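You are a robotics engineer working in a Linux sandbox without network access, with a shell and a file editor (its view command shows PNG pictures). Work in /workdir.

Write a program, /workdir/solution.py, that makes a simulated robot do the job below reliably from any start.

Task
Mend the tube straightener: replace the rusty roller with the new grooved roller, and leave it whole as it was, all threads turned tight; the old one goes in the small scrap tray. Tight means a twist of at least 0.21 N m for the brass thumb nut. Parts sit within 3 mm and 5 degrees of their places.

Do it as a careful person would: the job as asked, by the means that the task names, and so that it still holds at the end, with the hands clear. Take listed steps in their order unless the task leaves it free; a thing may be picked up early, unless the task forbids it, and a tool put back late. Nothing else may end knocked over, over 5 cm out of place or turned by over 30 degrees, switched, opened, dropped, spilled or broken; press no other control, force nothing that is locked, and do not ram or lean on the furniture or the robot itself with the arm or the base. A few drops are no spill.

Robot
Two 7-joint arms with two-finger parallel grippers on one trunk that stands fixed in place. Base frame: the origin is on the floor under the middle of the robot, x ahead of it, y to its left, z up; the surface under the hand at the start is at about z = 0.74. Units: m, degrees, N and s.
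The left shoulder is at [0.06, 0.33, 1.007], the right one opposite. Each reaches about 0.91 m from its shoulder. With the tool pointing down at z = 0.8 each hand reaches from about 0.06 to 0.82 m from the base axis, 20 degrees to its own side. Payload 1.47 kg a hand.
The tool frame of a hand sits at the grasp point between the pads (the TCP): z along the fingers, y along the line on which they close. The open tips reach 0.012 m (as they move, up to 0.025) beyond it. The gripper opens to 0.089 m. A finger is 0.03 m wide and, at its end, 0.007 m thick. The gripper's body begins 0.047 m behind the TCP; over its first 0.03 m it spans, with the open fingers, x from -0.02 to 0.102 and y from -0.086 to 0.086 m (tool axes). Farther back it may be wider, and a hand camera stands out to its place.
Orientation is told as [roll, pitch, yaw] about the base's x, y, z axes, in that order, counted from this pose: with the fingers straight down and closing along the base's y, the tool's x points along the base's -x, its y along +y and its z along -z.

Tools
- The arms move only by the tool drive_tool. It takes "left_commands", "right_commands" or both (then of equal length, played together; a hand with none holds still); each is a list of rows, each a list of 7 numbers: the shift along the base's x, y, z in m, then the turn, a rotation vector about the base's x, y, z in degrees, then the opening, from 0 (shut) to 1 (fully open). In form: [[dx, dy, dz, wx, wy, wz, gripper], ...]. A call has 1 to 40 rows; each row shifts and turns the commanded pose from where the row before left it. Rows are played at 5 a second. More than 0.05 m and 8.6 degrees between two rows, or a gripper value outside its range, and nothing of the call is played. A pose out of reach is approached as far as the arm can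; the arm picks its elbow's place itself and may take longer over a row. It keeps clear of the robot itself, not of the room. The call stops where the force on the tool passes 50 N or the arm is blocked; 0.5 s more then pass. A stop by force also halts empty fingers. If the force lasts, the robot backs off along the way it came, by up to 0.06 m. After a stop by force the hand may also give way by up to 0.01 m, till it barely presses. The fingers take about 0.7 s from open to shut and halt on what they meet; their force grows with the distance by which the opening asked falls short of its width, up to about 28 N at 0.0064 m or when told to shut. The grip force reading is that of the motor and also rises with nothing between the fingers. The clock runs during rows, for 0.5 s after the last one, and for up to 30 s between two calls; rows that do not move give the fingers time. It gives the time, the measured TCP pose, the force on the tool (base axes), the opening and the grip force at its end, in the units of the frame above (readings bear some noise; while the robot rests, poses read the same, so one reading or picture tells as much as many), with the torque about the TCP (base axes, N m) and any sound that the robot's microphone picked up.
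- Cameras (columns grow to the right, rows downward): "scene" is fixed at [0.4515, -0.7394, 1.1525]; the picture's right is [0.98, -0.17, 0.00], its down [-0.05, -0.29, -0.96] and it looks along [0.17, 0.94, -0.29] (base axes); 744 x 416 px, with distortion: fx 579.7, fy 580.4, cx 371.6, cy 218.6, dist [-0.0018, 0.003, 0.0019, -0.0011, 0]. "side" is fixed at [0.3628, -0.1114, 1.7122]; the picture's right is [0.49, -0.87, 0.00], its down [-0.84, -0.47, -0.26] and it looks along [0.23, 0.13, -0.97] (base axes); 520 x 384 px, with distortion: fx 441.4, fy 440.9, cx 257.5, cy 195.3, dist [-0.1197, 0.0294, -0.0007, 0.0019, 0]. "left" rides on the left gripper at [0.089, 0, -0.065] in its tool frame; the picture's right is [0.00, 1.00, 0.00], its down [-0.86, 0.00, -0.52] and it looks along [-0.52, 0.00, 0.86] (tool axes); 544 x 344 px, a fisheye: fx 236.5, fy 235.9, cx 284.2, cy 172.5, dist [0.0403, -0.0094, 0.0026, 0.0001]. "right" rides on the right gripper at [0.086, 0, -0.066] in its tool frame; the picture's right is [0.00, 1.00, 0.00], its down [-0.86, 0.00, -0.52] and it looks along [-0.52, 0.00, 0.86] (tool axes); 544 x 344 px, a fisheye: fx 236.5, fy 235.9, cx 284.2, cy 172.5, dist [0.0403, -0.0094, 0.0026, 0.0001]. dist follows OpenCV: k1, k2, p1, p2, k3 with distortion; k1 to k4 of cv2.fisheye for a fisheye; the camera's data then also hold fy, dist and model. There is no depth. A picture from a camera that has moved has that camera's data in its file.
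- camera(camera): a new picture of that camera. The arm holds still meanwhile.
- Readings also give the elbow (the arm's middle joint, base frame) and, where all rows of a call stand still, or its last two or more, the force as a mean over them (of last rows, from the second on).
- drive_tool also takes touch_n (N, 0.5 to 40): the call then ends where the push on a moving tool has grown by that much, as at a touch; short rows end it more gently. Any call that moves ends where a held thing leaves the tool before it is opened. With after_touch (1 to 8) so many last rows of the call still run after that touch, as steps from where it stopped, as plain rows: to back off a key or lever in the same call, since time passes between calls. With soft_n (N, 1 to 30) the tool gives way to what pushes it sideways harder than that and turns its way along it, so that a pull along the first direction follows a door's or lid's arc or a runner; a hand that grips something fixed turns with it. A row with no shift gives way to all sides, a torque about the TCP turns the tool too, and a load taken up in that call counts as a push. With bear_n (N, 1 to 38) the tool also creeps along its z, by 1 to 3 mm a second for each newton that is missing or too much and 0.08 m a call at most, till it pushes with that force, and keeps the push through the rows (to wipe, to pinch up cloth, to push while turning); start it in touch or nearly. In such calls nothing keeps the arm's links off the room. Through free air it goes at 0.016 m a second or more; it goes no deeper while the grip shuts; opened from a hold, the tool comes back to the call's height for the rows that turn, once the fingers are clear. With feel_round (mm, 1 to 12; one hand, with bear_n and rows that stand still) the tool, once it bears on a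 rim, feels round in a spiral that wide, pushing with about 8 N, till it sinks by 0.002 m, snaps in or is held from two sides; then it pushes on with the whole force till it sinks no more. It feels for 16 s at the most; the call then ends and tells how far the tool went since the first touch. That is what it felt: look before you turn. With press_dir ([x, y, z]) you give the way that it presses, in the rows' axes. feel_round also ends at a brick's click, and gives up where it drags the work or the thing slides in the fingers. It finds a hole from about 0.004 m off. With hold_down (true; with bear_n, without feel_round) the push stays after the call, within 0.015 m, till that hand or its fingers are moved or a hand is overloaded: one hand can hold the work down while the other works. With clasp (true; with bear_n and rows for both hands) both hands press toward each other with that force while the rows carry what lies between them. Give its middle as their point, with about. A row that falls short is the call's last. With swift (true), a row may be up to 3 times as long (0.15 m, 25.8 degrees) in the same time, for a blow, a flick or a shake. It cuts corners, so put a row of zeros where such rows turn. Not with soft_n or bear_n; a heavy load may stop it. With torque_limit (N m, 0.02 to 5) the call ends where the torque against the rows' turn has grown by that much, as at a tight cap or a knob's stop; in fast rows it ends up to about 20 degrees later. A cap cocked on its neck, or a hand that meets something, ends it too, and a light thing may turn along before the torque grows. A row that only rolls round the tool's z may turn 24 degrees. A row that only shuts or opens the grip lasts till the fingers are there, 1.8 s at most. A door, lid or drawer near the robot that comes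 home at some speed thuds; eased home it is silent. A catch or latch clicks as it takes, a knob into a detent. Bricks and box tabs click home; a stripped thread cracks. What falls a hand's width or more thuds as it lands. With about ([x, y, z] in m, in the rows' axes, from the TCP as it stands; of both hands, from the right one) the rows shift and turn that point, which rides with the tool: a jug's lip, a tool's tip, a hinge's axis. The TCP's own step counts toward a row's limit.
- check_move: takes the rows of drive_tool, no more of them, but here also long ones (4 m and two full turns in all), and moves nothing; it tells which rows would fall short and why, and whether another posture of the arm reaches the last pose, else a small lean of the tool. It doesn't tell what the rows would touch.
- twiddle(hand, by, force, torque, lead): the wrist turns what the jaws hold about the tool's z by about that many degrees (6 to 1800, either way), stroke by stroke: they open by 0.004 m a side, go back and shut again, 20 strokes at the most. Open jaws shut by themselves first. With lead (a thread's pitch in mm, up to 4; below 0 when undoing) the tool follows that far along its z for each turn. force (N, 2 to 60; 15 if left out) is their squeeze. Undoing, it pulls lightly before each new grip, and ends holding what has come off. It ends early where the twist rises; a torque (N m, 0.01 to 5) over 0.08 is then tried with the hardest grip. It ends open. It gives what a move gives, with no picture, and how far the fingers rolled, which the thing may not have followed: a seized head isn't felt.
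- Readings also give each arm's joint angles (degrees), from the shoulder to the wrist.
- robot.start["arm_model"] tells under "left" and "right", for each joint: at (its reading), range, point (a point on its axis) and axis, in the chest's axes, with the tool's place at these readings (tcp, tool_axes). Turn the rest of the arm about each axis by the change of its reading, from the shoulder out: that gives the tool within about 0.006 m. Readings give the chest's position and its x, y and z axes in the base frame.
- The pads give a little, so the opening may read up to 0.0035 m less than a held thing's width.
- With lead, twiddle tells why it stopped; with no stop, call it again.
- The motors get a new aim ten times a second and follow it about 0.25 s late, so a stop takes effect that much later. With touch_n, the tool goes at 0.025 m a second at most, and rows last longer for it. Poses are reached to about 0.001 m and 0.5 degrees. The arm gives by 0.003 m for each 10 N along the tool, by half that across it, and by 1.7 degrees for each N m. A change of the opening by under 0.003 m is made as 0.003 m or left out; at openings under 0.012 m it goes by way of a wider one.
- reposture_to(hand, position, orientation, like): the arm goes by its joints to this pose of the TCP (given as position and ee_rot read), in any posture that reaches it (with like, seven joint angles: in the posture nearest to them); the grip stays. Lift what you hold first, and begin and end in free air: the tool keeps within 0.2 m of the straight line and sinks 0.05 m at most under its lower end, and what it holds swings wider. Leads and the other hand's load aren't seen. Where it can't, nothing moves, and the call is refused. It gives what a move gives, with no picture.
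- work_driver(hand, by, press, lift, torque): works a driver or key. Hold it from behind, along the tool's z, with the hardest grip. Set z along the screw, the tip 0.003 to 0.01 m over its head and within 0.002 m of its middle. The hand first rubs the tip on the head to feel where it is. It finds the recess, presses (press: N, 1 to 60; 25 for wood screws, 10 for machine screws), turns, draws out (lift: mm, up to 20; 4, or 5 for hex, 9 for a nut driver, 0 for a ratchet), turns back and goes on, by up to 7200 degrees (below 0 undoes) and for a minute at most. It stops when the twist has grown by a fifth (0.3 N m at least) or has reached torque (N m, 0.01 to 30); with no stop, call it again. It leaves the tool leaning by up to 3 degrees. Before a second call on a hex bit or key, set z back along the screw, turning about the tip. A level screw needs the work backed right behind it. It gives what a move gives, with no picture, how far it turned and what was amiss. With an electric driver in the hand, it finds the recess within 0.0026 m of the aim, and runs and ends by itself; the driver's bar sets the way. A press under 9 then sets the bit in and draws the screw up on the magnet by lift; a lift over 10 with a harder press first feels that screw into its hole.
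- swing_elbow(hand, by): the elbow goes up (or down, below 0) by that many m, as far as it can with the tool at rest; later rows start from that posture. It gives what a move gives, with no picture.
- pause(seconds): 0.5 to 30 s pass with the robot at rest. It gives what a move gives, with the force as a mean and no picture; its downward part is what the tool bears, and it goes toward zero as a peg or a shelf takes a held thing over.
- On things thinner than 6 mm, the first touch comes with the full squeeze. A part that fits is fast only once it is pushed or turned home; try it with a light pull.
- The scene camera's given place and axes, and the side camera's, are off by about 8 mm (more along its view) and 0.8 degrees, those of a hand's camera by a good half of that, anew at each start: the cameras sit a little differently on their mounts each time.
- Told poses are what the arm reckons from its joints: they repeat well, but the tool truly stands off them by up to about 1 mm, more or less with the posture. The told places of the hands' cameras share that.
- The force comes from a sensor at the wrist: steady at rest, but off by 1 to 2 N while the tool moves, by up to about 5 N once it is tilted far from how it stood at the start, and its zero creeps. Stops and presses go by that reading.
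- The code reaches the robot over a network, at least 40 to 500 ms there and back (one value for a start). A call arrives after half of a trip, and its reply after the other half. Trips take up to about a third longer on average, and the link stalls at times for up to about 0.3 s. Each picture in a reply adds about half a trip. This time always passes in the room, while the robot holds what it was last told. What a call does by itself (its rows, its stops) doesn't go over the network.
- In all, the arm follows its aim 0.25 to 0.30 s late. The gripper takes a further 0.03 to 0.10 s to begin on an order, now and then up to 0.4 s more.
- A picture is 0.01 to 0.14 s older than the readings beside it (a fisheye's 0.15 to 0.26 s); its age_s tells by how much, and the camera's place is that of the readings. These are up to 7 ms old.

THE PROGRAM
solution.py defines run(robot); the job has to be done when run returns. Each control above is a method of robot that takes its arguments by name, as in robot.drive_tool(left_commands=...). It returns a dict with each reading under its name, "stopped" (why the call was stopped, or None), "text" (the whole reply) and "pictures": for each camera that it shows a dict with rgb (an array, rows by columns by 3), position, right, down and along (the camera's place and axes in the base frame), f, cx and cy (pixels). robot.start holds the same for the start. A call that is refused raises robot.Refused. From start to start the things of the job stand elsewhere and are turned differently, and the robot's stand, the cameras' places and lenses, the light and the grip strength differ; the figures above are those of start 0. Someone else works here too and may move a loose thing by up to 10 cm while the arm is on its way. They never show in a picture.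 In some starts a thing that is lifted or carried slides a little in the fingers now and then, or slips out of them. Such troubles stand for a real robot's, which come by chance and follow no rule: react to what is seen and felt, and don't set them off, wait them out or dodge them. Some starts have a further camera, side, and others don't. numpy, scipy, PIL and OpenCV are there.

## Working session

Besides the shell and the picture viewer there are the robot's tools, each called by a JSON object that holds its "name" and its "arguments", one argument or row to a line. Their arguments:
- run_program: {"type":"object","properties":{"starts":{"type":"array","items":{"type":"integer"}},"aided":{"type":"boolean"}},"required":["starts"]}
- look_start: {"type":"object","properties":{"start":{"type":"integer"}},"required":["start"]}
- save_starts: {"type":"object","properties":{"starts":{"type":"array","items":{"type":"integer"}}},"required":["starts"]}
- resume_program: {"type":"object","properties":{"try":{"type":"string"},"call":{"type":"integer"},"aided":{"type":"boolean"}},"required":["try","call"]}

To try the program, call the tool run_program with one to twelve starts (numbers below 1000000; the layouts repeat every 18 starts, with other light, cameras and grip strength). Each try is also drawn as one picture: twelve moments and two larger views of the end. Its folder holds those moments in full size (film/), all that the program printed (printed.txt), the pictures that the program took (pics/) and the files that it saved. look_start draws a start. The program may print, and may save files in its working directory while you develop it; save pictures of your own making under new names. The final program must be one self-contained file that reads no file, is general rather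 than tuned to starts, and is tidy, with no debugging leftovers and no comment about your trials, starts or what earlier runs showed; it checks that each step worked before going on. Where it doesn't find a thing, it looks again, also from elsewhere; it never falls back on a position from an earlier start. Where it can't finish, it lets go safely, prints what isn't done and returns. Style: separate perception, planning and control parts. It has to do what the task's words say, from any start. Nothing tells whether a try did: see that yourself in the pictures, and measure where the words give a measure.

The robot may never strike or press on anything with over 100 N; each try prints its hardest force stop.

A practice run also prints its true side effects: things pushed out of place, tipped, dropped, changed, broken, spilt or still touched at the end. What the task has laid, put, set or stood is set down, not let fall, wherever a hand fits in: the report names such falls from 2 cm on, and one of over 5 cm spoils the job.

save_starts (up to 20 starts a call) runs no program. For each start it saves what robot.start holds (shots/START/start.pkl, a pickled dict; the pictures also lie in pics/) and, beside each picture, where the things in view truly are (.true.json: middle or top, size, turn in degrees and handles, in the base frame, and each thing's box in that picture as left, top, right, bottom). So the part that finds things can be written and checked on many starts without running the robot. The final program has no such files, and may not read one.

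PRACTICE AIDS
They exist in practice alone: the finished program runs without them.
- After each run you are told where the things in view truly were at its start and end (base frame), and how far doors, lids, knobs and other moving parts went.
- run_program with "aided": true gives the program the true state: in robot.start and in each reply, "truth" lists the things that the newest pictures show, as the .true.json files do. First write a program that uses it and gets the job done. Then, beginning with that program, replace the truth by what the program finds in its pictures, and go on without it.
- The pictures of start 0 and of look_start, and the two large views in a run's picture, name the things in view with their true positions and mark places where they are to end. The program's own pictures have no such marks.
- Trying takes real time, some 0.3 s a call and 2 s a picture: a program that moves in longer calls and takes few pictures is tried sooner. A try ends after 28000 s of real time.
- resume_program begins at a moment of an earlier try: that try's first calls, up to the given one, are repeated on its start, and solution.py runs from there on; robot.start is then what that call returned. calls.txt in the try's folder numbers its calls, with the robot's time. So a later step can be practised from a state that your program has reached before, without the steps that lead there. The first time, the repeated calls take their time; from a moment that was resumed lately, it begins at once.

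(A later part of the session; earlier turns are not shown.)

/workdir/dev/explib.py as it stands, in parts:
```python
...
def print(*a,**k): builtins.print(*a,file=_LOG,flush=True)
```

{"name": "run_program", "arguments": {
  "starts": [2001,2002,2003,2004,2005,2006,2007,2008,2009,2010,2011,2012]
}}

```text
start 2001: the program ran to its end; ended at 992 s after 395 calls; force stops 0; side effects: none; picture: runs/028_start2001/film.png
truly, at the start (base frame, m): grooved roller middle [0.563, 0.048, 0.783], turned -90.0 degrees; grooved roller middle [0.628, -0.251, 0.752], turned -156.0 degrees; grooved roller middle [0.564, -0.096, 0.783], turned -90.0 degrees; grooved roller middle [0.612, 0.012, 0.783], turned -90.0 degrees; grooved roller middle [0.613, -0.06, 0.783], turned -90.0 degrees; long tie bar middle [0.564, -0.024, 0.801], turned -90.0 degrees; short tie bar middle [0.613, -0.024, 0.801], turned -90.0 degrees; brass thumb nut middle [0.563, 0.048, 0.813], turned -90.0 degrees; brass thumb nut middle [0.564, -0.096, 0.813], turned -90.0 degrees; brass thumb nut middle [0.612, 0.012, 0.813], turned -90.0 degrees; brass thumb nut middle [0.613, -0.06, 0.813], turned -90.0 degrees; rusty roller middle [0.564, -0.024, 0.783], turned -90.0 degrees; strt scrap top [0.62, 0.239, 0.744], turned -80.0 degrees; small scrap tray middle [0.62, 0.239, 0.758], turned -80.0 degrees
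truly, at the end (base frame, m): grooved roller middle [0.563, 0.048, 0.783], turned -90.0 degrees; grooved roller middle [0.564, -0.024, 0.783], turned 56.0 degrees; grooved roller middle [0.564, -0.096, 0.783], turned -90.0 degrees; grooved roller middle [0.612, 0.012, 0.783], turned -90.0 degrees; grooved roller middle [0.613, -0.06, 0.783], turned -90.0 degrees; long tie bar middle [0.564, -0.024, 0.801], turned -90.0 degrees; short tie bar middle [0.613, -0.024, 0.801], turned -90.0 degrees; brass thumb nut middle [0.563, 0.048, 0.813], turned -147.0 degrees; brass thumb nut middle [0.564, -0.096, 0.813], turned 177.0 degrees; brass thumb nut middle [0.612, 0.012, 0.813], turned -93.0 degrees; brass thumb nut middle [0.613, -0.06, 0.813], turned -101.0 degrees; rusty roller middle [0.619, 0.241, 0.756], turned -180.0 degrees; strt scrap top [0.621, 0.239, 0.744], turned -80.0 degrees; small scrap tray middle [0.621, 0.239, 0.758], turned -80.0 degrees
The new roller is in, all nuts are tight and the rusty roller is in the tray.

start 2002: the program ran to its end; ended at 1096 s after 477 calls; force stops 0; side effects: none; picture: runs/028_start2002/film.png
truly, at the start (base frame, m): grooved roller middle [0.564, -0.002, 0.783], turned -90.0 degrees; grooved roller middle [0.568, -0.259, 0.752], turned 148.0 degrees; grooved roller middle [0.564, -0.146, 0.783], turned -90.0 degrees; grooved roller middle [0.613, -0.038, 0.783], turned -90.0 degrees; grooved roller middle [0.613, -0.11, 0.783], turned -90.0 degrees; long tie bar middle [0.564, -0.074, 0.801], turned -90.0 degrees; short tie bar middle [0.613, -0.074, 0.801], turned -90.0 degrees; brass thumb nut middle [0.564, -0.002, 0.813], turned -90.0 degrees; brass thumb nut middle [0.564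, -0.146, 0.813], turned -90.0 degrees; brass thumb nut middle [0.613, -0.038, 0.813], turned -90.0 degrees; brass thumb nut middle [0.613, -0.11, 0.813], turned -90.0 degrees; rusty roller middle [0.564, -0.074, 0.783], turned -90.0 degrees; strt scrap top [0.589, 0.194, 0.744], turned -68.0 degrees; small scrap tray middle [0.589, 0.194, 0.758], turned -68.0 degrees
truly, at the end (base frame, m): grooved roller middle [0.564, -0.002, 0.783], turned -90.0 degrees; grooved roller middle [0.564, -0.074, 0.783], turned 102.0 degrees; grooved roller middle [0.564, -0.146, 0.783], turned -90.0 degrees; grooved roller middle [0.613, -0.038, 0.783], turned -90.0 degrees; grooved roller middle [0.613, -0.11, 0.783], turned -90.0 degrees; long tie bar middle [0.564, -0.073, 0.801], turned -90.0 degrees; short tie bar middle [0.613, -0.074, 0.801], turned -90.0 degrees; brass thumb nut middle [0.563, -0.002, 0.813], turned -151.0 degrees; brass thumb nut middle [0.564, -0.146, 0.813], turned -176.0 degrees; brass thumb nut middle [0.613, -0.038, 0.813], turned -102.0 degrees; brass thumb nut middle [0.613, -0.11, 0.813], turned -101.0 degrees; rusty roller middle [0.588, 0.195, 0.756], turned 165.0 degrees; strt scrap top [0.589, 0.194, 0.744], turned -68.0 degrees; small scrap tray middle [0.589, 0.194, 0.758], turned -68.0 degrees
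Trying again: the right hand was stopped: stopped in row 7 (right hand): the held thing left the tool; the commanded pose is now the measured one
Trying again: the right hand was stopped: stopped in row 11 (right hand): the held thing left the tool; the commanded pose is now the measured one
Trying again: the long tie bar has slipped in the fingers
Trying again: the right hand was stopped: stopped in row 4 (right hand): the held thing left the tool; the commanded pose is now the measured one
The new roller is in, all nuts are tight and the rusty roller is in the tray.

start 2003: the program ran to its end; ended at 984 s after 413 calls; force stops 0; side effects: none; picture: runs/028_start2003/film.png
truly, at the start (base frame, m): grooved roller middle [0.613, 0.098, 0.783], turned -90.0 degrees; grooved roller middle [0.59, -0.162, 0.752], turned -157.0 degrees; grooved roller middle [0.614, -0.046, 0.783], turned -90.0 degrees; grooved roller middle [0.662, 0.062, 0.783], turned -90.0 degrees; grooved roller middle [0.663, -0.01, 0.783], turned -90.0 degrees; long tie bar middle [0.613, 0.026, 0.801], turned -90.0 degrees; short tie bar middle [0.662, 0.026, 0.801], turned -90.0 degrees; brass thumb nut middle [0.613, 0.098, 0.813], turned -90.0 degrees; brass thumb nut middle [0.614, -0.046, 0.813], turned -90.0 degrees; brass thumb nut middle [0.662, 0.062, 0.813], turned -90.0 degrees; brass thumb nut middle [0.663, -0.01, 0.813], turned -90.0 degrees; rusty roller middle [0.613, 0.026, 0.783], turned -90.0 degrees; strt scrap top [0.692, 0.3, 0.744], turned -57.0 degrees; small scrap tray middle [0.692, 0.3, 0.758], turned -57.0 degrees
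truly, at the end (base frame, m): grooved roller middle [0.613, 0.098, 0.783], turned -90.0 degrees; grooved roller middle [0.613, 0.027, 0.783], turned 82.0 degrees; grooved roller middle [0.614, -0.046, 0.783], turned -90.0 degrees; grooved roller middle [0.662, 0.062, 0.783], turned -90.0 degrees; grooved roller middle [0.663, -0.01, 0.783], turned -90.0 degrees; long tie bar middle [0.613, 0.026, 0.801], turned -90.0 degrees; short tie bar middle [0.662, 0.026, 0.801], turned -90.0 degrees; brass thumb nut middle [0.613, 0.098, 0.813], turned -54.0 degrees; brass thumb nut middle [0.614, -0.046, 0.813], turned 59.0 degrees; brass thumb nut middle [0.662, 0.062, 0.813], turned -98.0 degrees; brass thumb nut middle [0.663, -0.01, 0.813], turned -101.0 degrees; rusty roller middle [0.694, 0.301, 0.756], turned 120.0 degrees; strt scrap top [0.692, 0.3, 0.744], turned -57.0 degrees
The new roller is in, all nuts are tight and the rusty roller is in the tray.

start 2004: the program ran to its end; ended at 931 s after 398 calls; force stops 0; side effects: none; picture: runs/028_start2004/film.png
truly, at the start (base frame, m): grooved roller middle [0.563, -0.102, 0.783], turned -90.0 degrees; grooved roller middle [0.675, -0.418, 0.752], turned -73.0 degrees; grooved roller middle [0.563, -0.246, 0.783], turned -90.0 degrees; grooved roller middle [0.612, -0.138, 0.783], turned -90.0 degrees; grooved roller middle [0.612, -0.21, 0.783], turned -90.0 degrees; long tie bar middle [0.563, -0.174, 0.801], turned -90.0 degrees; short tie bar middle [0.612, -0.174, 0.801], turned -90.0 degrees; brass thumb nut middle [0.563, -0.102, 0.813], turned -90.0 degrees; brass thumb nut middle [0.563, -0.246, 0.813], turned -90.0 degrees; brass thumb nut middle [0.612, -0.138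, 0.813], turned -90.0 degrees; brass thumb nut middle [0.612, -0.21, 0.813], turned -90.0 degrees; rusty roller middle [0.563, -0.174, 0.783], turned -90.0 degrees; strt scrap top [0.563, 0.094, 0.744], turned -80.0 degrees; small scrap tray middle [0.563, 0.094, 0.758], turned -80.0 degrees
truly, at the end (base frame, m): grooved roller middle [0.563, -0.102, 0.783], turned -90.0 degrees; grooved roller middle [0.564, -0.174, 0.783], turned 136.0 degrees; grooved roller middle [0.563, -0.246, 0.783], turned -90.0 degrees; grooved roller middle [0.612, -0.138, 0.783], turned -90.0 degrees; grooved roller middle [0.612, -0.21, 0.783], turned -90.0 degrees; long tie bar middle [0.564, -0.174, 0.801], turned -90.0 degrees; short tie bar middle [0.612, -0.174, 0.801], turned -90.0 degrees; brass thumb nut middle [0.564, -0.102, 0.813], turned -154.0 degrees; brass thumb nut middle [0.564, -0.246, 0.813], turned -174.0 degrees; brass thumb nut middle [0.612, -0.138, 0.813], turned -101.0 degrees; brass thumb nut middle [0.612, -0.21, 0.813], turned -101.0 degrees; rusty roller middle [0.562, 0.096, 0.756], turned 12.0 degrees; strt scrap top [0.563, 0.094, 0.744], turned -80.0 degrees
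The new roller is in, all nuts are tight and the rusty roller is in the tray.

start 2005: the program ran to its end; ended at 1001 s after 399 calls; force stops 0; side effects: none; picture: runs/028_start2005/film.png
truly, at the start (base frame, m): grooved roller middle [0.614, -0.002, 0.783], turned -90.0 degrees; grooved roller middle [0.716, -0.248, 0.752], turned 26.0 degrees; grooved roller middle [0.614, -0.146, 0.783], turned -90.0 degrees; grooved roller middle [0.663, -0.038, 0.783], turned -90.0 degrees; grooved roller middle [0.663, -0.11, 0.783], turned -90.0 degrees; long tie bar middle [0.614, -0.074, 0.801], turned -90.0 degrees; short tie bar middle [0.663, -0.074, 0.801], turned -90.0 degrees; brass thumb nut middle [0.614, -0.002, 0.813], turned -90.0 degrees; brass thumb nut middle [0.614, -0.146, 0.813], turned -90.0 degrees; brass thumb nut middle [0.663, -0.038, 0.813], turned -90.0 degrees; brass thumb nut middle [0.663, -0.11, 0.813], turned -90.0 degrees; rusty roller middle [0.614, -0.074, 0.783], turned -90.0 degrees; strt scrap top [0.631, 0.181, 0.744], turned -63.0 degrees; small scrap tray middle [0.631, 0.181, 0.758], turned -63.0 degrees
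truly, at the end (base frame, m): grooved roller middle [0.614, -0.002, 0.783], turned -90.0 degrees; grooved roller middle [0.614, -0.074, 0.783], turned -124.0 degrees; grooved roller middle [0.614, -0.146, 0.783], turned -90.0 degrees; grooved roller middle [0.663, -0.038, 0.783], turned -90.0 degrees; grooved roller middle [0.663, -0.11, 0.783], turned -90.0 degrees; long tie bar middle [0.614, -0.073, 0.801], turned -90.0 degrees; short tie bar middle [0.663, -0.074, 0.801], turned -90.0 degrees; brass thumb nut middle [0.614, -0.002, 0.813], turned 20.0 degrees; brass thumb nut middle [0.614, -0.146, 0.813], turned -175.0 degrees; brass thumb nut middle [0.663, -0.038, 0.813], turned -100.0 degrees; brass thumb nut middle [0.663, -0.11, 0.813], turned -102.0 degrees; rusty roller middle [0.631, 0.181, 0.756], turned 165.0 degrees; strt scrap top [0.631, 0.181, 0.744], turned -63.0 degrees
The new roller is in, all nuts are tight and the rusty roller is in the tray.

start 2006: the program ran to its end; ended at 1058 s after 405 calls; force stops 0; side effects: none; picture: runs/028_start2006/film.png
truly, at the start (base frame, m): grooved roller middle [0.564, -0.052, 0.783], turned -90.0 degrees; grooved roller middle [0.479, -0.281, 0.752], turned -32.0 degrees; grooved roller middle [0.564, -0.196, 0.783], turned -90.0 degrees; grooved roller middle [0.613, -0.088, 0.783], turned -90.0 degrees; grooved roller middle [0.613, -0.16, 0.783], turned -90.0 degrees; long tie bar middle [0.564, -0.124, 0.801], turned -90.0 degrees; short tie bar middle [0.613, -0.124, 0.801], turned -90.0 degrees; brass thumb nut middle [0.564, -0.052, 0.813], turned -90.0 degrees; brass thumb nut middle [0.564, -0.196, 0.813], turned -90.0 degrees; brass thumb nut middle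 [0.613, -0.088, 0.813], turned -90.0 degrees; brass thumb nut middle [0.613, -0.16, 0.813], turned -90.0 degrees; rusty roller middle [0.564, -0.124, 0.783], turned -90.0 degrees; strt scrap top [0.541, 0.11, 0.744], turned -55.0 degrees; small scrap tray middle [0.541, 0.11, 0.758], turned -55.0 degrees
truly, at the end (base frame, m): grooved roller middle [0.564, -0.052, 0.783], turned -90.0 degrees; grooved roller middle [0.564, -0.124, 0.783], turned -122.0 degrees; grooved roller middle [0.564, -0.196, 0.783], turned -90.0 degrees; grooved roller middle [0.613, -0.088, 0.783], turned -90.0 degrees; grooved roller middle [0.613, -0.16, 0.783], turned -90.0 degrees; long tie bar middle [0.563, -0.124, 0.801], turned -90.0 degrees; short tie bar middle [0.613, -0.124, 0.801], turned -90.0 degrees; brass thumb nut middle [0.564, -0.052, 0.813], turned -152.0 degrees; brass thumb nut middle [0.564, -0.196, 0.813], turned -147.0 degrees; brass thumb nut middle [0.613, -0.088, 0.813], turned -92.0 degrees; brass thumb nut middle [0.613, -0.16, 0.813], turned -102.0 degrees; rusty roller middle [0.54, 0.111, 0.756], turned -1.0 degrees; strt scrap top [0.541, 0.11, 0.744], turned -55.0 degrees
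The new roller is in, all nuts are tight and the rusty roller is in the tray.

start 2007: the program ran to its end; ended at 940 s after 399 calls; force stops 0; side effects: none; picture: runs/028_start2007/film.png
truly, at the start (base frame, m): grooved roller middle [0.564, -0.052, 0.783], turned -90.0 degrees; grooved roller middle [0.559, -0.374, 0.752], turned 52.0 degrees; grooved roller middle [0.564, -0.196, 0.783], turned -90.0 degrees; grooved roller middle [0.613, -0.088, 0.783], turned -90.0 degrees; grooved roller middle [0.613, -0.16, 0.783], turned -90.0 degrees; long tie bar middle [0.564, -0.124, 0.801], turned -90.0 degrees; short tie bar middle [0.613, -0.124, 0.801], turned -90.0 degrees; brass thumb nut middle [0.564, -0.052, 0.813], turned -90.0 degrees; brass thumb nut middle [0.564, -0.196, 0.813], turned -90.0 degrees; brass thumb nut middle [0.613, -0.088, 0.813], turned -90.0 degrees; brass thumb nut middle [0.613, -0.16, 0.813], turned -90.0 degrees; rusty roller middle [0.564, -0.124, 0.783], turned -90.0 degrees; strt scrap top [0.569, 0.148, 0.744], turned -87.0 degrees; small scrap tray middle [0.569, 0.148, 0.758], turned -87.0 degrees
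truly, at the end (base frame, m): grooved roller middle [0.564, -0.052, 0.783], turned -90.0 degrees; grooved roller middle [0.564, -0.124, 0.783], turned -36.0 degrees; grooved roller middle [0.564, -0.196, 0.783], turned -90.0 degrees; grooved roller middle [0.613, -0.088, 0.783], turned -90.0 degrees; grooved roller middle [0.613, -0.16, 0.783], turned -90.0 degrees; long tie bar middle [0.564, -0.124, 0.801], turned -90.0 degrees; short tie bar middle [0.613, -0.124, 0.801], turned -90.0 degrees; brass thumb nut middle [0.564, -0.052, 0.813], turned -152.0 degrees; brass thumb nut middle [0.564, -0.196, 0.813], turned -146.0 degrees; brass thumb nut middle [0.613, -0.088, 0.813], turned -98.0 degrees; brass thumb nut middle [0.613, -0.16, 0.813], turned -101.0 degrees; rusty roller middle [0.569, 0.15, 0.756], turned 0.0 degrees; strt scrap top [0.569, 0.148, 0.744], turned -87.0 degrees; small scrap tray middle [0.569, 0.148, 0.758], turned -87.0 degrees
The new roller is in, all nuts are tight and the rusty roller is in the tray.

start 2008: the program ran to its end; ended at 1032 s after 411 calls; force stops 0; side effects: none; picture: runs/028_start2008/film.png
truly, at the start (base frame, m): grooved roller middle [0.563, -0.002, 0.783], turned -90.0 degrees; grooved roller middle [0.478, -0.064, 0.752], turned -14.0 degrees; grooved roller middle [0.563, -0.146, 0.783], turned -90.0 degrees; grooved roller middle [0.612, -0.038, 0.783], turned -90.0 degrees; grooved roller middle [0.612, -0.11, 0.783], turned -90.0 degrees; long tie bar middle [0.563, -0.074, 0.801], turned -90.0 degrees; short tie bar middle [0.612, -0.074, 0.801], turned -90.0 degrees; brass thumb nut middle [0.563, -0.002, 0.813], turned -90.0 degrees; brass thumb nut middle [0.563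, -0.146, 0.813], turned -90.0 degrees; brass thumb nut middle [0.612, -0.038, 0.813], turned -90.0 degrees; brass thumb nut middle [0.612, -0.11, 0.813], turned -90.0 degrees; rusty roller middle [0.563, -0.074, 0.783], turned -90.0 degrees; strt scrap top [0.655, 0.209, 0.744], turned -76.0 degrees
truly, at the end (base frame, m): grooved roller middle [0.563, -0.002, 0.783], turned -90.0 degrees; grooved roller middle [0.564, -0.074, 0.783], turned 136.0 degrees; grooved roller middle [0.563, -0.146, 0.783], turned -90.0 degrees; grooved roller middle [0.612, -0.038, 0.783], turned -90.0 degrees; grooved roller middle [0.612, -0.11, 0.783], turned -90.0 degrees; long tie bar middle [0.564, -0.073, 0.801], turned -90.0 degrees; short tie bar middle [0.612, -0.074, 0.801], turned -90.0 degrees; brass thumb nut middle [0.564, -0.002, 0.813], turned -151.0 degrees; brass thumb nut middle [0.563, -0.146, 0.813], turned 45.0 degrees; brass thumb nut middle [0.612, -0.038, 0.813], turned -101.0 degrees; brass thumb nut middle [0.612, -0.11, 0.813], turned -101.0 degrees; rusty roller middle [0.653, 0.21, 0.756], turned 120.0 degrees; strt scrap top [0.655, 0.209, 0.744], turned -76.0 degrees
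The new roller is in, all nuts are tight and the rusty roller is in the tray.

start 2009: the program ran to its end; ended at 1066 s after 409 calls; force stops 0; side effects: none; picture: runs/028_start2009/film.png
truly, at the start (base frame, m): grooved roller middle [0.564, -0.002, 0.783], turned -90.0 degrees; grooved roller middle [0.439, -0.134, 0.752], turned -115.0 degrees; grooved roller middle [0.564, -0.146, 0.783], turned -90.0 degrees; grooved roller middle [0.613, -0.038, 0.783], turned -90.0 degrees; grooved roller middle [0.613, -0.11, 0.783], turned -90.0 degrees; long tie bar middle [0.564, -0.074, 0.801], turned -90.0 degrees; short tie bar middle [0.613, -0.074, 0.801], turned -90.0 degrees; brass thumb nut middle [0.564, -0.002, 0.813], turned -90.0 degrees; brass thumb nut middle [0.564, -0.146, 0.813], turned -90.0 degrees; brass thumb nut middle [0.613, -0.038, 0.813], turned -90.0 degrees; brass thumb nut middle [0.613, -0.11, 0.813], turned -90.0 degrees; rusty roller middle [0.564, -0.074, 0.783], turned -90.0 degrees; strt scrap top [0.513, 0.182, 0.744], turned -61.0 degrees; small scrap tray middle [0.513, 0.182, 0.758], turned -61.0 degrees
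truly, at the end (base frame, m): grooved roller middle [0.564, -0.002, 0.783], turned -90.0 degrees; grooved roller middle [0.564, -0.074, 0.783], turned -26.0 degrees; grooved roller middle [0.564, -0.146, 0.783], turned -90.0 degrees; grooved roller middle [0.613, -0.038, 0.783], turned -90.0 degrees; grooved roller middle [0.613, -0.11, 0.783], turned -90.0 degrees; long tie bar middle [0.564, -0.074, 0.801], turned -90.0 degrees; short tie bar middle [0.613, -0.074, 0.801], turned -90.0 degrees; brass thumb nut middle [0.564, -0.002, 0.813], turned -152.0 degrees; brass thumb nut middle [0.564, -0.146, 0.813], turned -25.0 degrees; brass thumb nut middle [0.613, -0.038, 0.813], turned -97.0 degrees; brass thumb nut middle [0.613, -0.11, 0.813], turned -101.0 degrees; rusty roller middle [0.512, 0.183, 0.756], turned -15.0 degrees; strt scrap top [0.513, 0.182, 0.744], turned -61.0 degrees; small scrap tray middle [0.513, 0.182, 0.758], turned -61.0 degrees
The new roller is in, all nuts are tight and the rusty roller is in the tray.

start 2010: the program ran to its end; ended at 985 s after 423 calls; force stops 0; side effects: none; picture: runs/028_start2010/film.png
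truly, at the start (base frame, m): grooved roller middle [0.564, -0.052, 0.783], turned -90.0 degrees; grooved roller middle [0.533, -0.421, 0.752], turned -156.0 degrees; grooved roller middle [0.564, -0.196, 0.783], turned -90.0 degrees; grooved roller middle [0.613, -0.088, 0.783], turned -90.0 degrees; grooved roller middle [0.613, -0.16, 0.783], turned -90.0 degrees; long tie bar middle [0.564, -0.124, 0.801], turned -90.0 degrees; short tie bar middle [0.613, -0.124, 0.801], turned -90.0 degrees; brass thumb nut middle [0.564, -0.052, 0.813], turned -90.0 degrees; brass thumb nut middle [0.564, -0.196, 0.813], turned -90.0 degrees; brass thumb nut middle [0.613, -0.088, 0.813], turned -90.0 degrees; brass thumb nut middle [0.613, -0.16, 0.813], turned -90.0 degrees; rusty roller middle [0.564, -0.124, 0.783], turned -90.0 degrees; strt scrap top [0.629, 0.128, 0.744], turned -96.0 degrees; small scrap tray middle [0.629, 0.128, 0.758], turned -96.0 degrees
truly, at the end (base frame, m): grooved roller middle [0.564, -0.052, 0.783], turned -90.0 degrees; grooved roller middle [0.564, -0.124, 0.783], turned 115.0 degrees; grooved roller middle [0.564, -0.196, 0.783], turned -90.0 degrees; grooved roller middle [0.613, -0.088, 0.783], turned -90.0 degrees; grooved roller middle [0.613, -0.16, 0.783], turned -90.0 degrees; long tie bar middle [0.564, -0.123, 0.801], turned -90.0 degrees; short tie bar middle [0.613, -0.124, 0.801], turned -90.0 degrees; brass thumb nut middle [0.564, -0.052, 0.813], turned -148.0 degrees; brass thumb nut middle [0.564, -0.196, 0.813], turned -157.0 degrees; brass thumb nut middle [0.613, -0.088, 0.813], turned -101.0 degrees; brass thumb nut middle [0.613, -0.16, 0.813], turned -101.0 degrees; rusty roller middle [0.63, 0.128, 0.756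], turned -45.0 degrees; strt scrap top [0.629, 0.128, 0.744], turned -96.0 degrees
Trying again: the rusty roller has slipped in the fingers
The new roller is in, all nuts are tight and the rusty roller is in the tray.

start 2011: the program ran to its end; ended at 968 s after 413 calls; force stops 0; side effects: none; picture: runs/028_start2011/film.png
truly, at the start (base frame, m): grooved roller middle [0.613, 0.098, 0.783], turned -90.0 degrees; grooved roller middle [0.756, -0.108, 0.752], turned -178.0 degrees; grooved roller middle [0.614, -0.046, 0.783], turned -90.0 degrees; grooved roller middle [0.662, 0.062, 0.783], turned -90.0 degrees; grooved roller middle [0.663, -0.01, 0.783], turned -90.0 degrees; long tie bar middle [0.613, 0.026, 0.801], turned -90.0 degrees; short tie bar middle [0.662, 0.026, 0.801], turned -90.0 degrees; brass thumb nut middle [0.613, 0.098, 0.813], turned -90.0 degrees; brass thumb nut middle [0.614, -0.046, 0.813], turned -90.0 degrees; brass thumb nut middle [0.662, 0.062, 0.813], turned -90.0 degrees; brass thumb nut middle [0.663, -0.01, 0.813], turned -90.0 degrees; rusty roller middle [0.613, 0.026, 0.783], turned -90.0 degrees; strt scrap top [0.559, 0.255, 0.744], turned -81.0 degrees; small scrap tray middle [0.559, 0.255, 0.758], turned -81.0 degrees
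truly, at the end (base frame, m): grooved roller middle [0.613, 0.098, 0.783], turned -90.0 degrees; grooved roller middle [0.614, 0.026, 0.783], turned 138.0 degrees; grooved roller middle [0.614, -0.046, 0.783], turned -90.0 degrees; grooved roller middle [0.662, 0.062, 0.783], turned -90.0 degrees; grooved roller middle [0.663, -0.01, 0.783], turned -90.0 degrees; long tie bar middle [0.614, 0.027, 0.801], turned -90.0 degrees; short tie bar middle [0.662, 0.026, 0.801], turned -90.0 degrees; brass thumb nut middle [0.613, 0.098, 0.813], turned 129.0 degrees; brass thumb nut middle [0.614, -0.046, 0.813], turned -147.0 degrees; brass thumb nut middle [0.662, 0.062, 0.813], turned -101.0 degrees; brass thumb nut middle [0.663, -0.01, 0.813], turned -101.0 degrees; rusty roller middle [0.558, 0.256, 0.756], turned 180.0 degrees; strt scrap top [0.559, 0.255, 0.744], turned -81.0 degrees; small scrap tray middle [0.559, 0.255, 0.758], turned -81.0 degrees
The new roller is in, all nuts are tight and the rusty roller is in the tray.

start 2012: the program ran to its end; ended at 983 s after 412 calls; force stops 0; side effects: none; picture: runs/028_start2012/film.png
truly, at the start (base frame, m): grooved roller middle [0.563, 0.048, 0.783], turned -90.0 degrees; grooved roller middle [0.708, 0.019, 0.752], turned 145.0 degrees; grooved roller middle [0.564, -0.096, 0.783], turned -90.0 degrees; grooved roller middle [0.612, 0.012, 0.783], turned -90.0 degrees; grooved roller middle [0.613, -0.06, 0.783], turned -90.0 degrees; long tie bar middle [0.564, -0.024, 0.801], turned -90.0 degrees; short tie bar middle [0.613, -0.024, 0.801], turned -90.0 degrees; brass thumb nut middle [0.563, 0.048, 0.813], turned -90.0 degrees; brass thumb nut middle [0.564, -0.096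, 0.813], turned -90.0 degrees; brass thumb nut middle [0.612, 0.012, 0.813], turned -90.0 degrees; brass thumb nut middle [0.613, -0.06, 0.813], turned -90.0 degrees; rusty roller middle [0.564, -0.024, 0.783], turned -90.0 degrees; strt scrap top [0.564, 0.247, 0.744], turned -69.0 degrees; small scrap tray middle [0.564, 0.247, 0.758], turned -69.0 degrees
truly, at the end (base frame, m): grooved roller middle [0.563, 0.048, 0.783], turned -90.0 degrees; grooved roller middle [0.564, -0.024, 0.783], turned -123.0 degrees; grooved roller middle [0.564, -0.096, 0.783], turned -90.0 degrees; grooved roller middle [0.612, 0.012, 0.783], turned -90.0 degrees; grooved roller middle [0.613, -0.06, 0.783], turned -90.0 degrees; long tie bar middle [0.564, -0.023, 0.801], turned -90.0 degrees; short tie bar middle [0.613, -0.024, 0.801], turned -90.0 degrees; brass thumb nut middle [0.563, 0.048, 0.813], turned -149.0 degrees; brass thumb nut middle [0.564, -0.096, 0.813], turned -143.0 degrees; brass thumb nut middle [0.612, 0.012, 0.813], turned -100.0 degrees; brass thumb nut middle [0.613, -0.06, 0.813], turned -101.0 degrees; rusty roller middle [0.563, 0.247, 0.756], turned 165.0 degrees; strt scrap top [0.564, 0.247, 0.744], turned -69.0 degrees; small scrap tray middle [0.564, 0.247, 0.758], turned -69.0 degrees
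The new roller is in, all nuts are tight and the rusty roller is in the tray.
```

```bash
cd /workdir && cat src2/*.py | diff - solution.py && echo same; wc -l solution.py; python3 -c "import ast;ast.parse(open('solution.py').read());print('ok')"; grep -nE "open\(|truth|pickle|imwrite|\.save\(" solution.py; ls runs | tail -14; cat runs/028_start2002/printed.txt; echo ----; cat runs/028_start2010/printed.txt
```

```text
same
1509 solution.py
ok
026_start1010
027_start1005
028_start2001
028_start2002
028_start2003
028_start2004
028_start2005
028_start2006
028_start2007
028_start2008
028_start2009
028_start2010
028_start2011
028_start2012
Trying again: the right hand was stopped: stopped in row 7 (right hand): the held thing left the tool; the commanded pose is now the measured one
Trying again: the right hand was stopped: stopped in row 11 (right hand): the held thing left the tool; the commanded pose is now the measured one
Trying again: the long tie bar has slipped in the fingers
Trying again: the right hand was stopped: stopped in row 4 (right hand): the held thing left the tool; the commanded pose is now the measured one
The new roller is in, all nuts are tight and the rusty roller is in the tray.
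----
Trying again: the rusty roller has slipped in the fingers
The new roller is in, all nuts are tight and the rusty roller is in the tray.
```

View /workdir/runs/028_start2002/film.png

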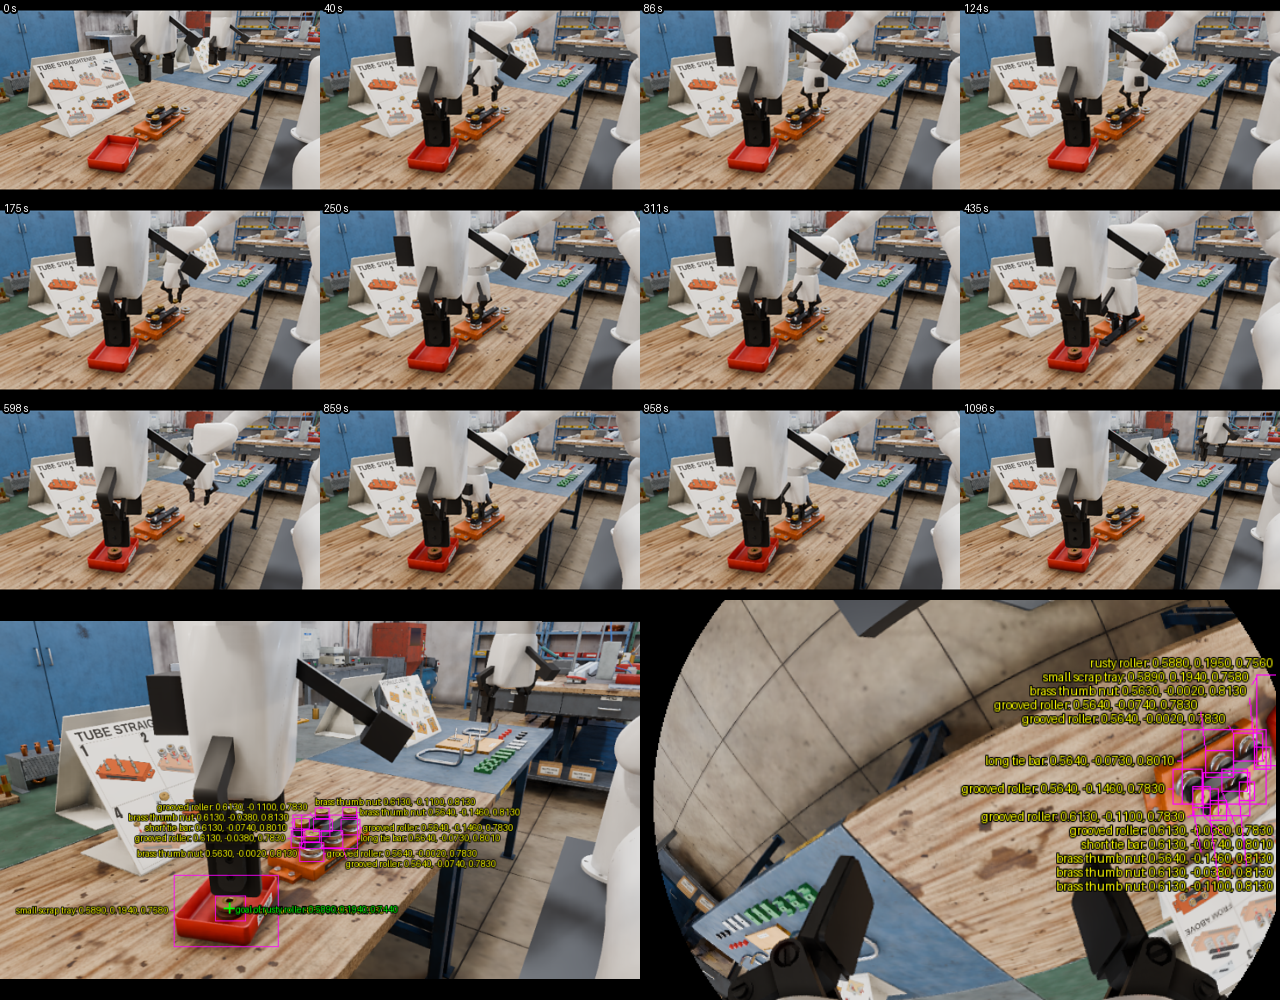

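```bash
cd /workdir && ls runs/028_start2002; tail -5 runs/028_start2002/calls.txt | cut -c1-300; grep -n -i "park" solution.py; ls runs/028_start2002/pics | tail -5; grep -h -n "" $(ls runs/028_start2002/pics/*left.json | tail -1) | head -30
```

```text
calls.txt
film
film.png
pics
printed.txt
solution.py
473 1088.5 s pause
474 1088.7 s camera
475 1090.9 s drive_tool
476 1092.1 s drive_tool
477 1095.5 s drive_tool
864:def parking_places(scene, hands, thing, taken):
1070:    def unpark(self):
1073:    def park(self):
1106:                    other.park()
1107:            hand.unpark()
1280:            places = parking_places(self.scene, self.hands, thing, taken)
1491:            hand.park()
509_right.png
520_right.json
520_right.png
527_left.json
527_left.png
1:{"position": [0.5866, 0.1219, 0.9554], "right": [-1.0, -0.001, 0.001], "down": [-0.0003, 0.8544, 0.5196], "along": [-0.0014, 0.5196, -0.8544], "f": 236.5, "cx": 284.2, "cy": 172.5, "fy": 235.9, "dist": [0.0403, -0.0094, 0.0026, 0.0001], "model": "fisheye", "age_s": 0.182}
```

```bash
cd /workdir && sed -n 1066,1112p solution.py; sed -n 1478,1509p solution.py; grep -n "REST\|HOME" solution.py | head; cmp runs/028_start2002/solution.py solution.py && echo "same as tried"
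```

```text
    def look(self):
        self.reply = self.robot.pause(seconds=0.5)
        return self.view_of(self.robot.camera(camera=self.side)["pictures"][self.side])

    def unpark(self):
        self.unfold(self.reach.shoulder + [0.48, -0.18 * self.sign, -0.02], 45 * self.sign)

    def park(self):
        self.rise(TRAVEL + 0.05)
        self.opening = 1.0
        self.move(self.reach.shoulder + [0.27, 0.07 * self.sign, 0.02], 30 * self.sign, 0.0)


# ======================================================================================
# The job
# ======================================================================================

TRIES = 5


def anyhow(hand, tilt):
    """Any grip serves."""
    return True


class Job:
    """The steps of the repair, each checked and taken up again after a setback."""

    def __init__(self, robot):
        self.robot = robot
        self.hands = [Hand(robot, "left"), Hand(robot, "right")]
        self.working = None
        self.scene = Scene()
        self.rusty, self.bar, self.nuts = None, None, []     # the parts that have to come off

    def use(self, hand):
        """Make this the working hand, with the other one out of its way."""
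        if hand is not self.working:
            for other in self.hands:
                if other is not hand:
                    other.park()
            hand.unpark()
            self.working = hand
        return hand

    # ---- looking

            ("fit the new roller and the tie bar", each(self.put_on, lambda: [self.scene.spare, self.bar])),
            ("screw all nuts tight",
             each(self.fasten, lambda: sorted(self.scene.nuts, key=lambda nut: nut not in self.nuts))),
            ("see that the rusty roller is still in the tray", each(self.scrap, lambda: [self.rusty])),
        ]

    def clear_hands(self):
        """Set down whatever is still held and draw the working hand back."""
        hand = self.working
        if hand and hand.load and hand.holds(hand.load.kind):
            self.lay_aside(hand)
        if hand:
            hand.release(min(hand.gap + 0.012, FULL_GAP))
            hand.park()


def run(robot):
    job = Job(robot)
    left_to_do = job.steps()
    try:
        while left_to_do:
            left_to_do[0][1]()
            left_to_do.pop(0)
    except (Trouble, robot.Refused) as trouble:
        print(f"Stopped: {trouble}")
        print("Not done: " + "; ".join(name for name, _ in left_to_do))
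    try:
        job.clear_hands()
    except (Trouble, robot.Refused) as trouble:
        print(f"The hands could not be drawn clear: {trouble}")
    if not left_to_do:
        print("The new roller is in, all nuts are tight and the rusty roller is in the tray.")
same as tried
```

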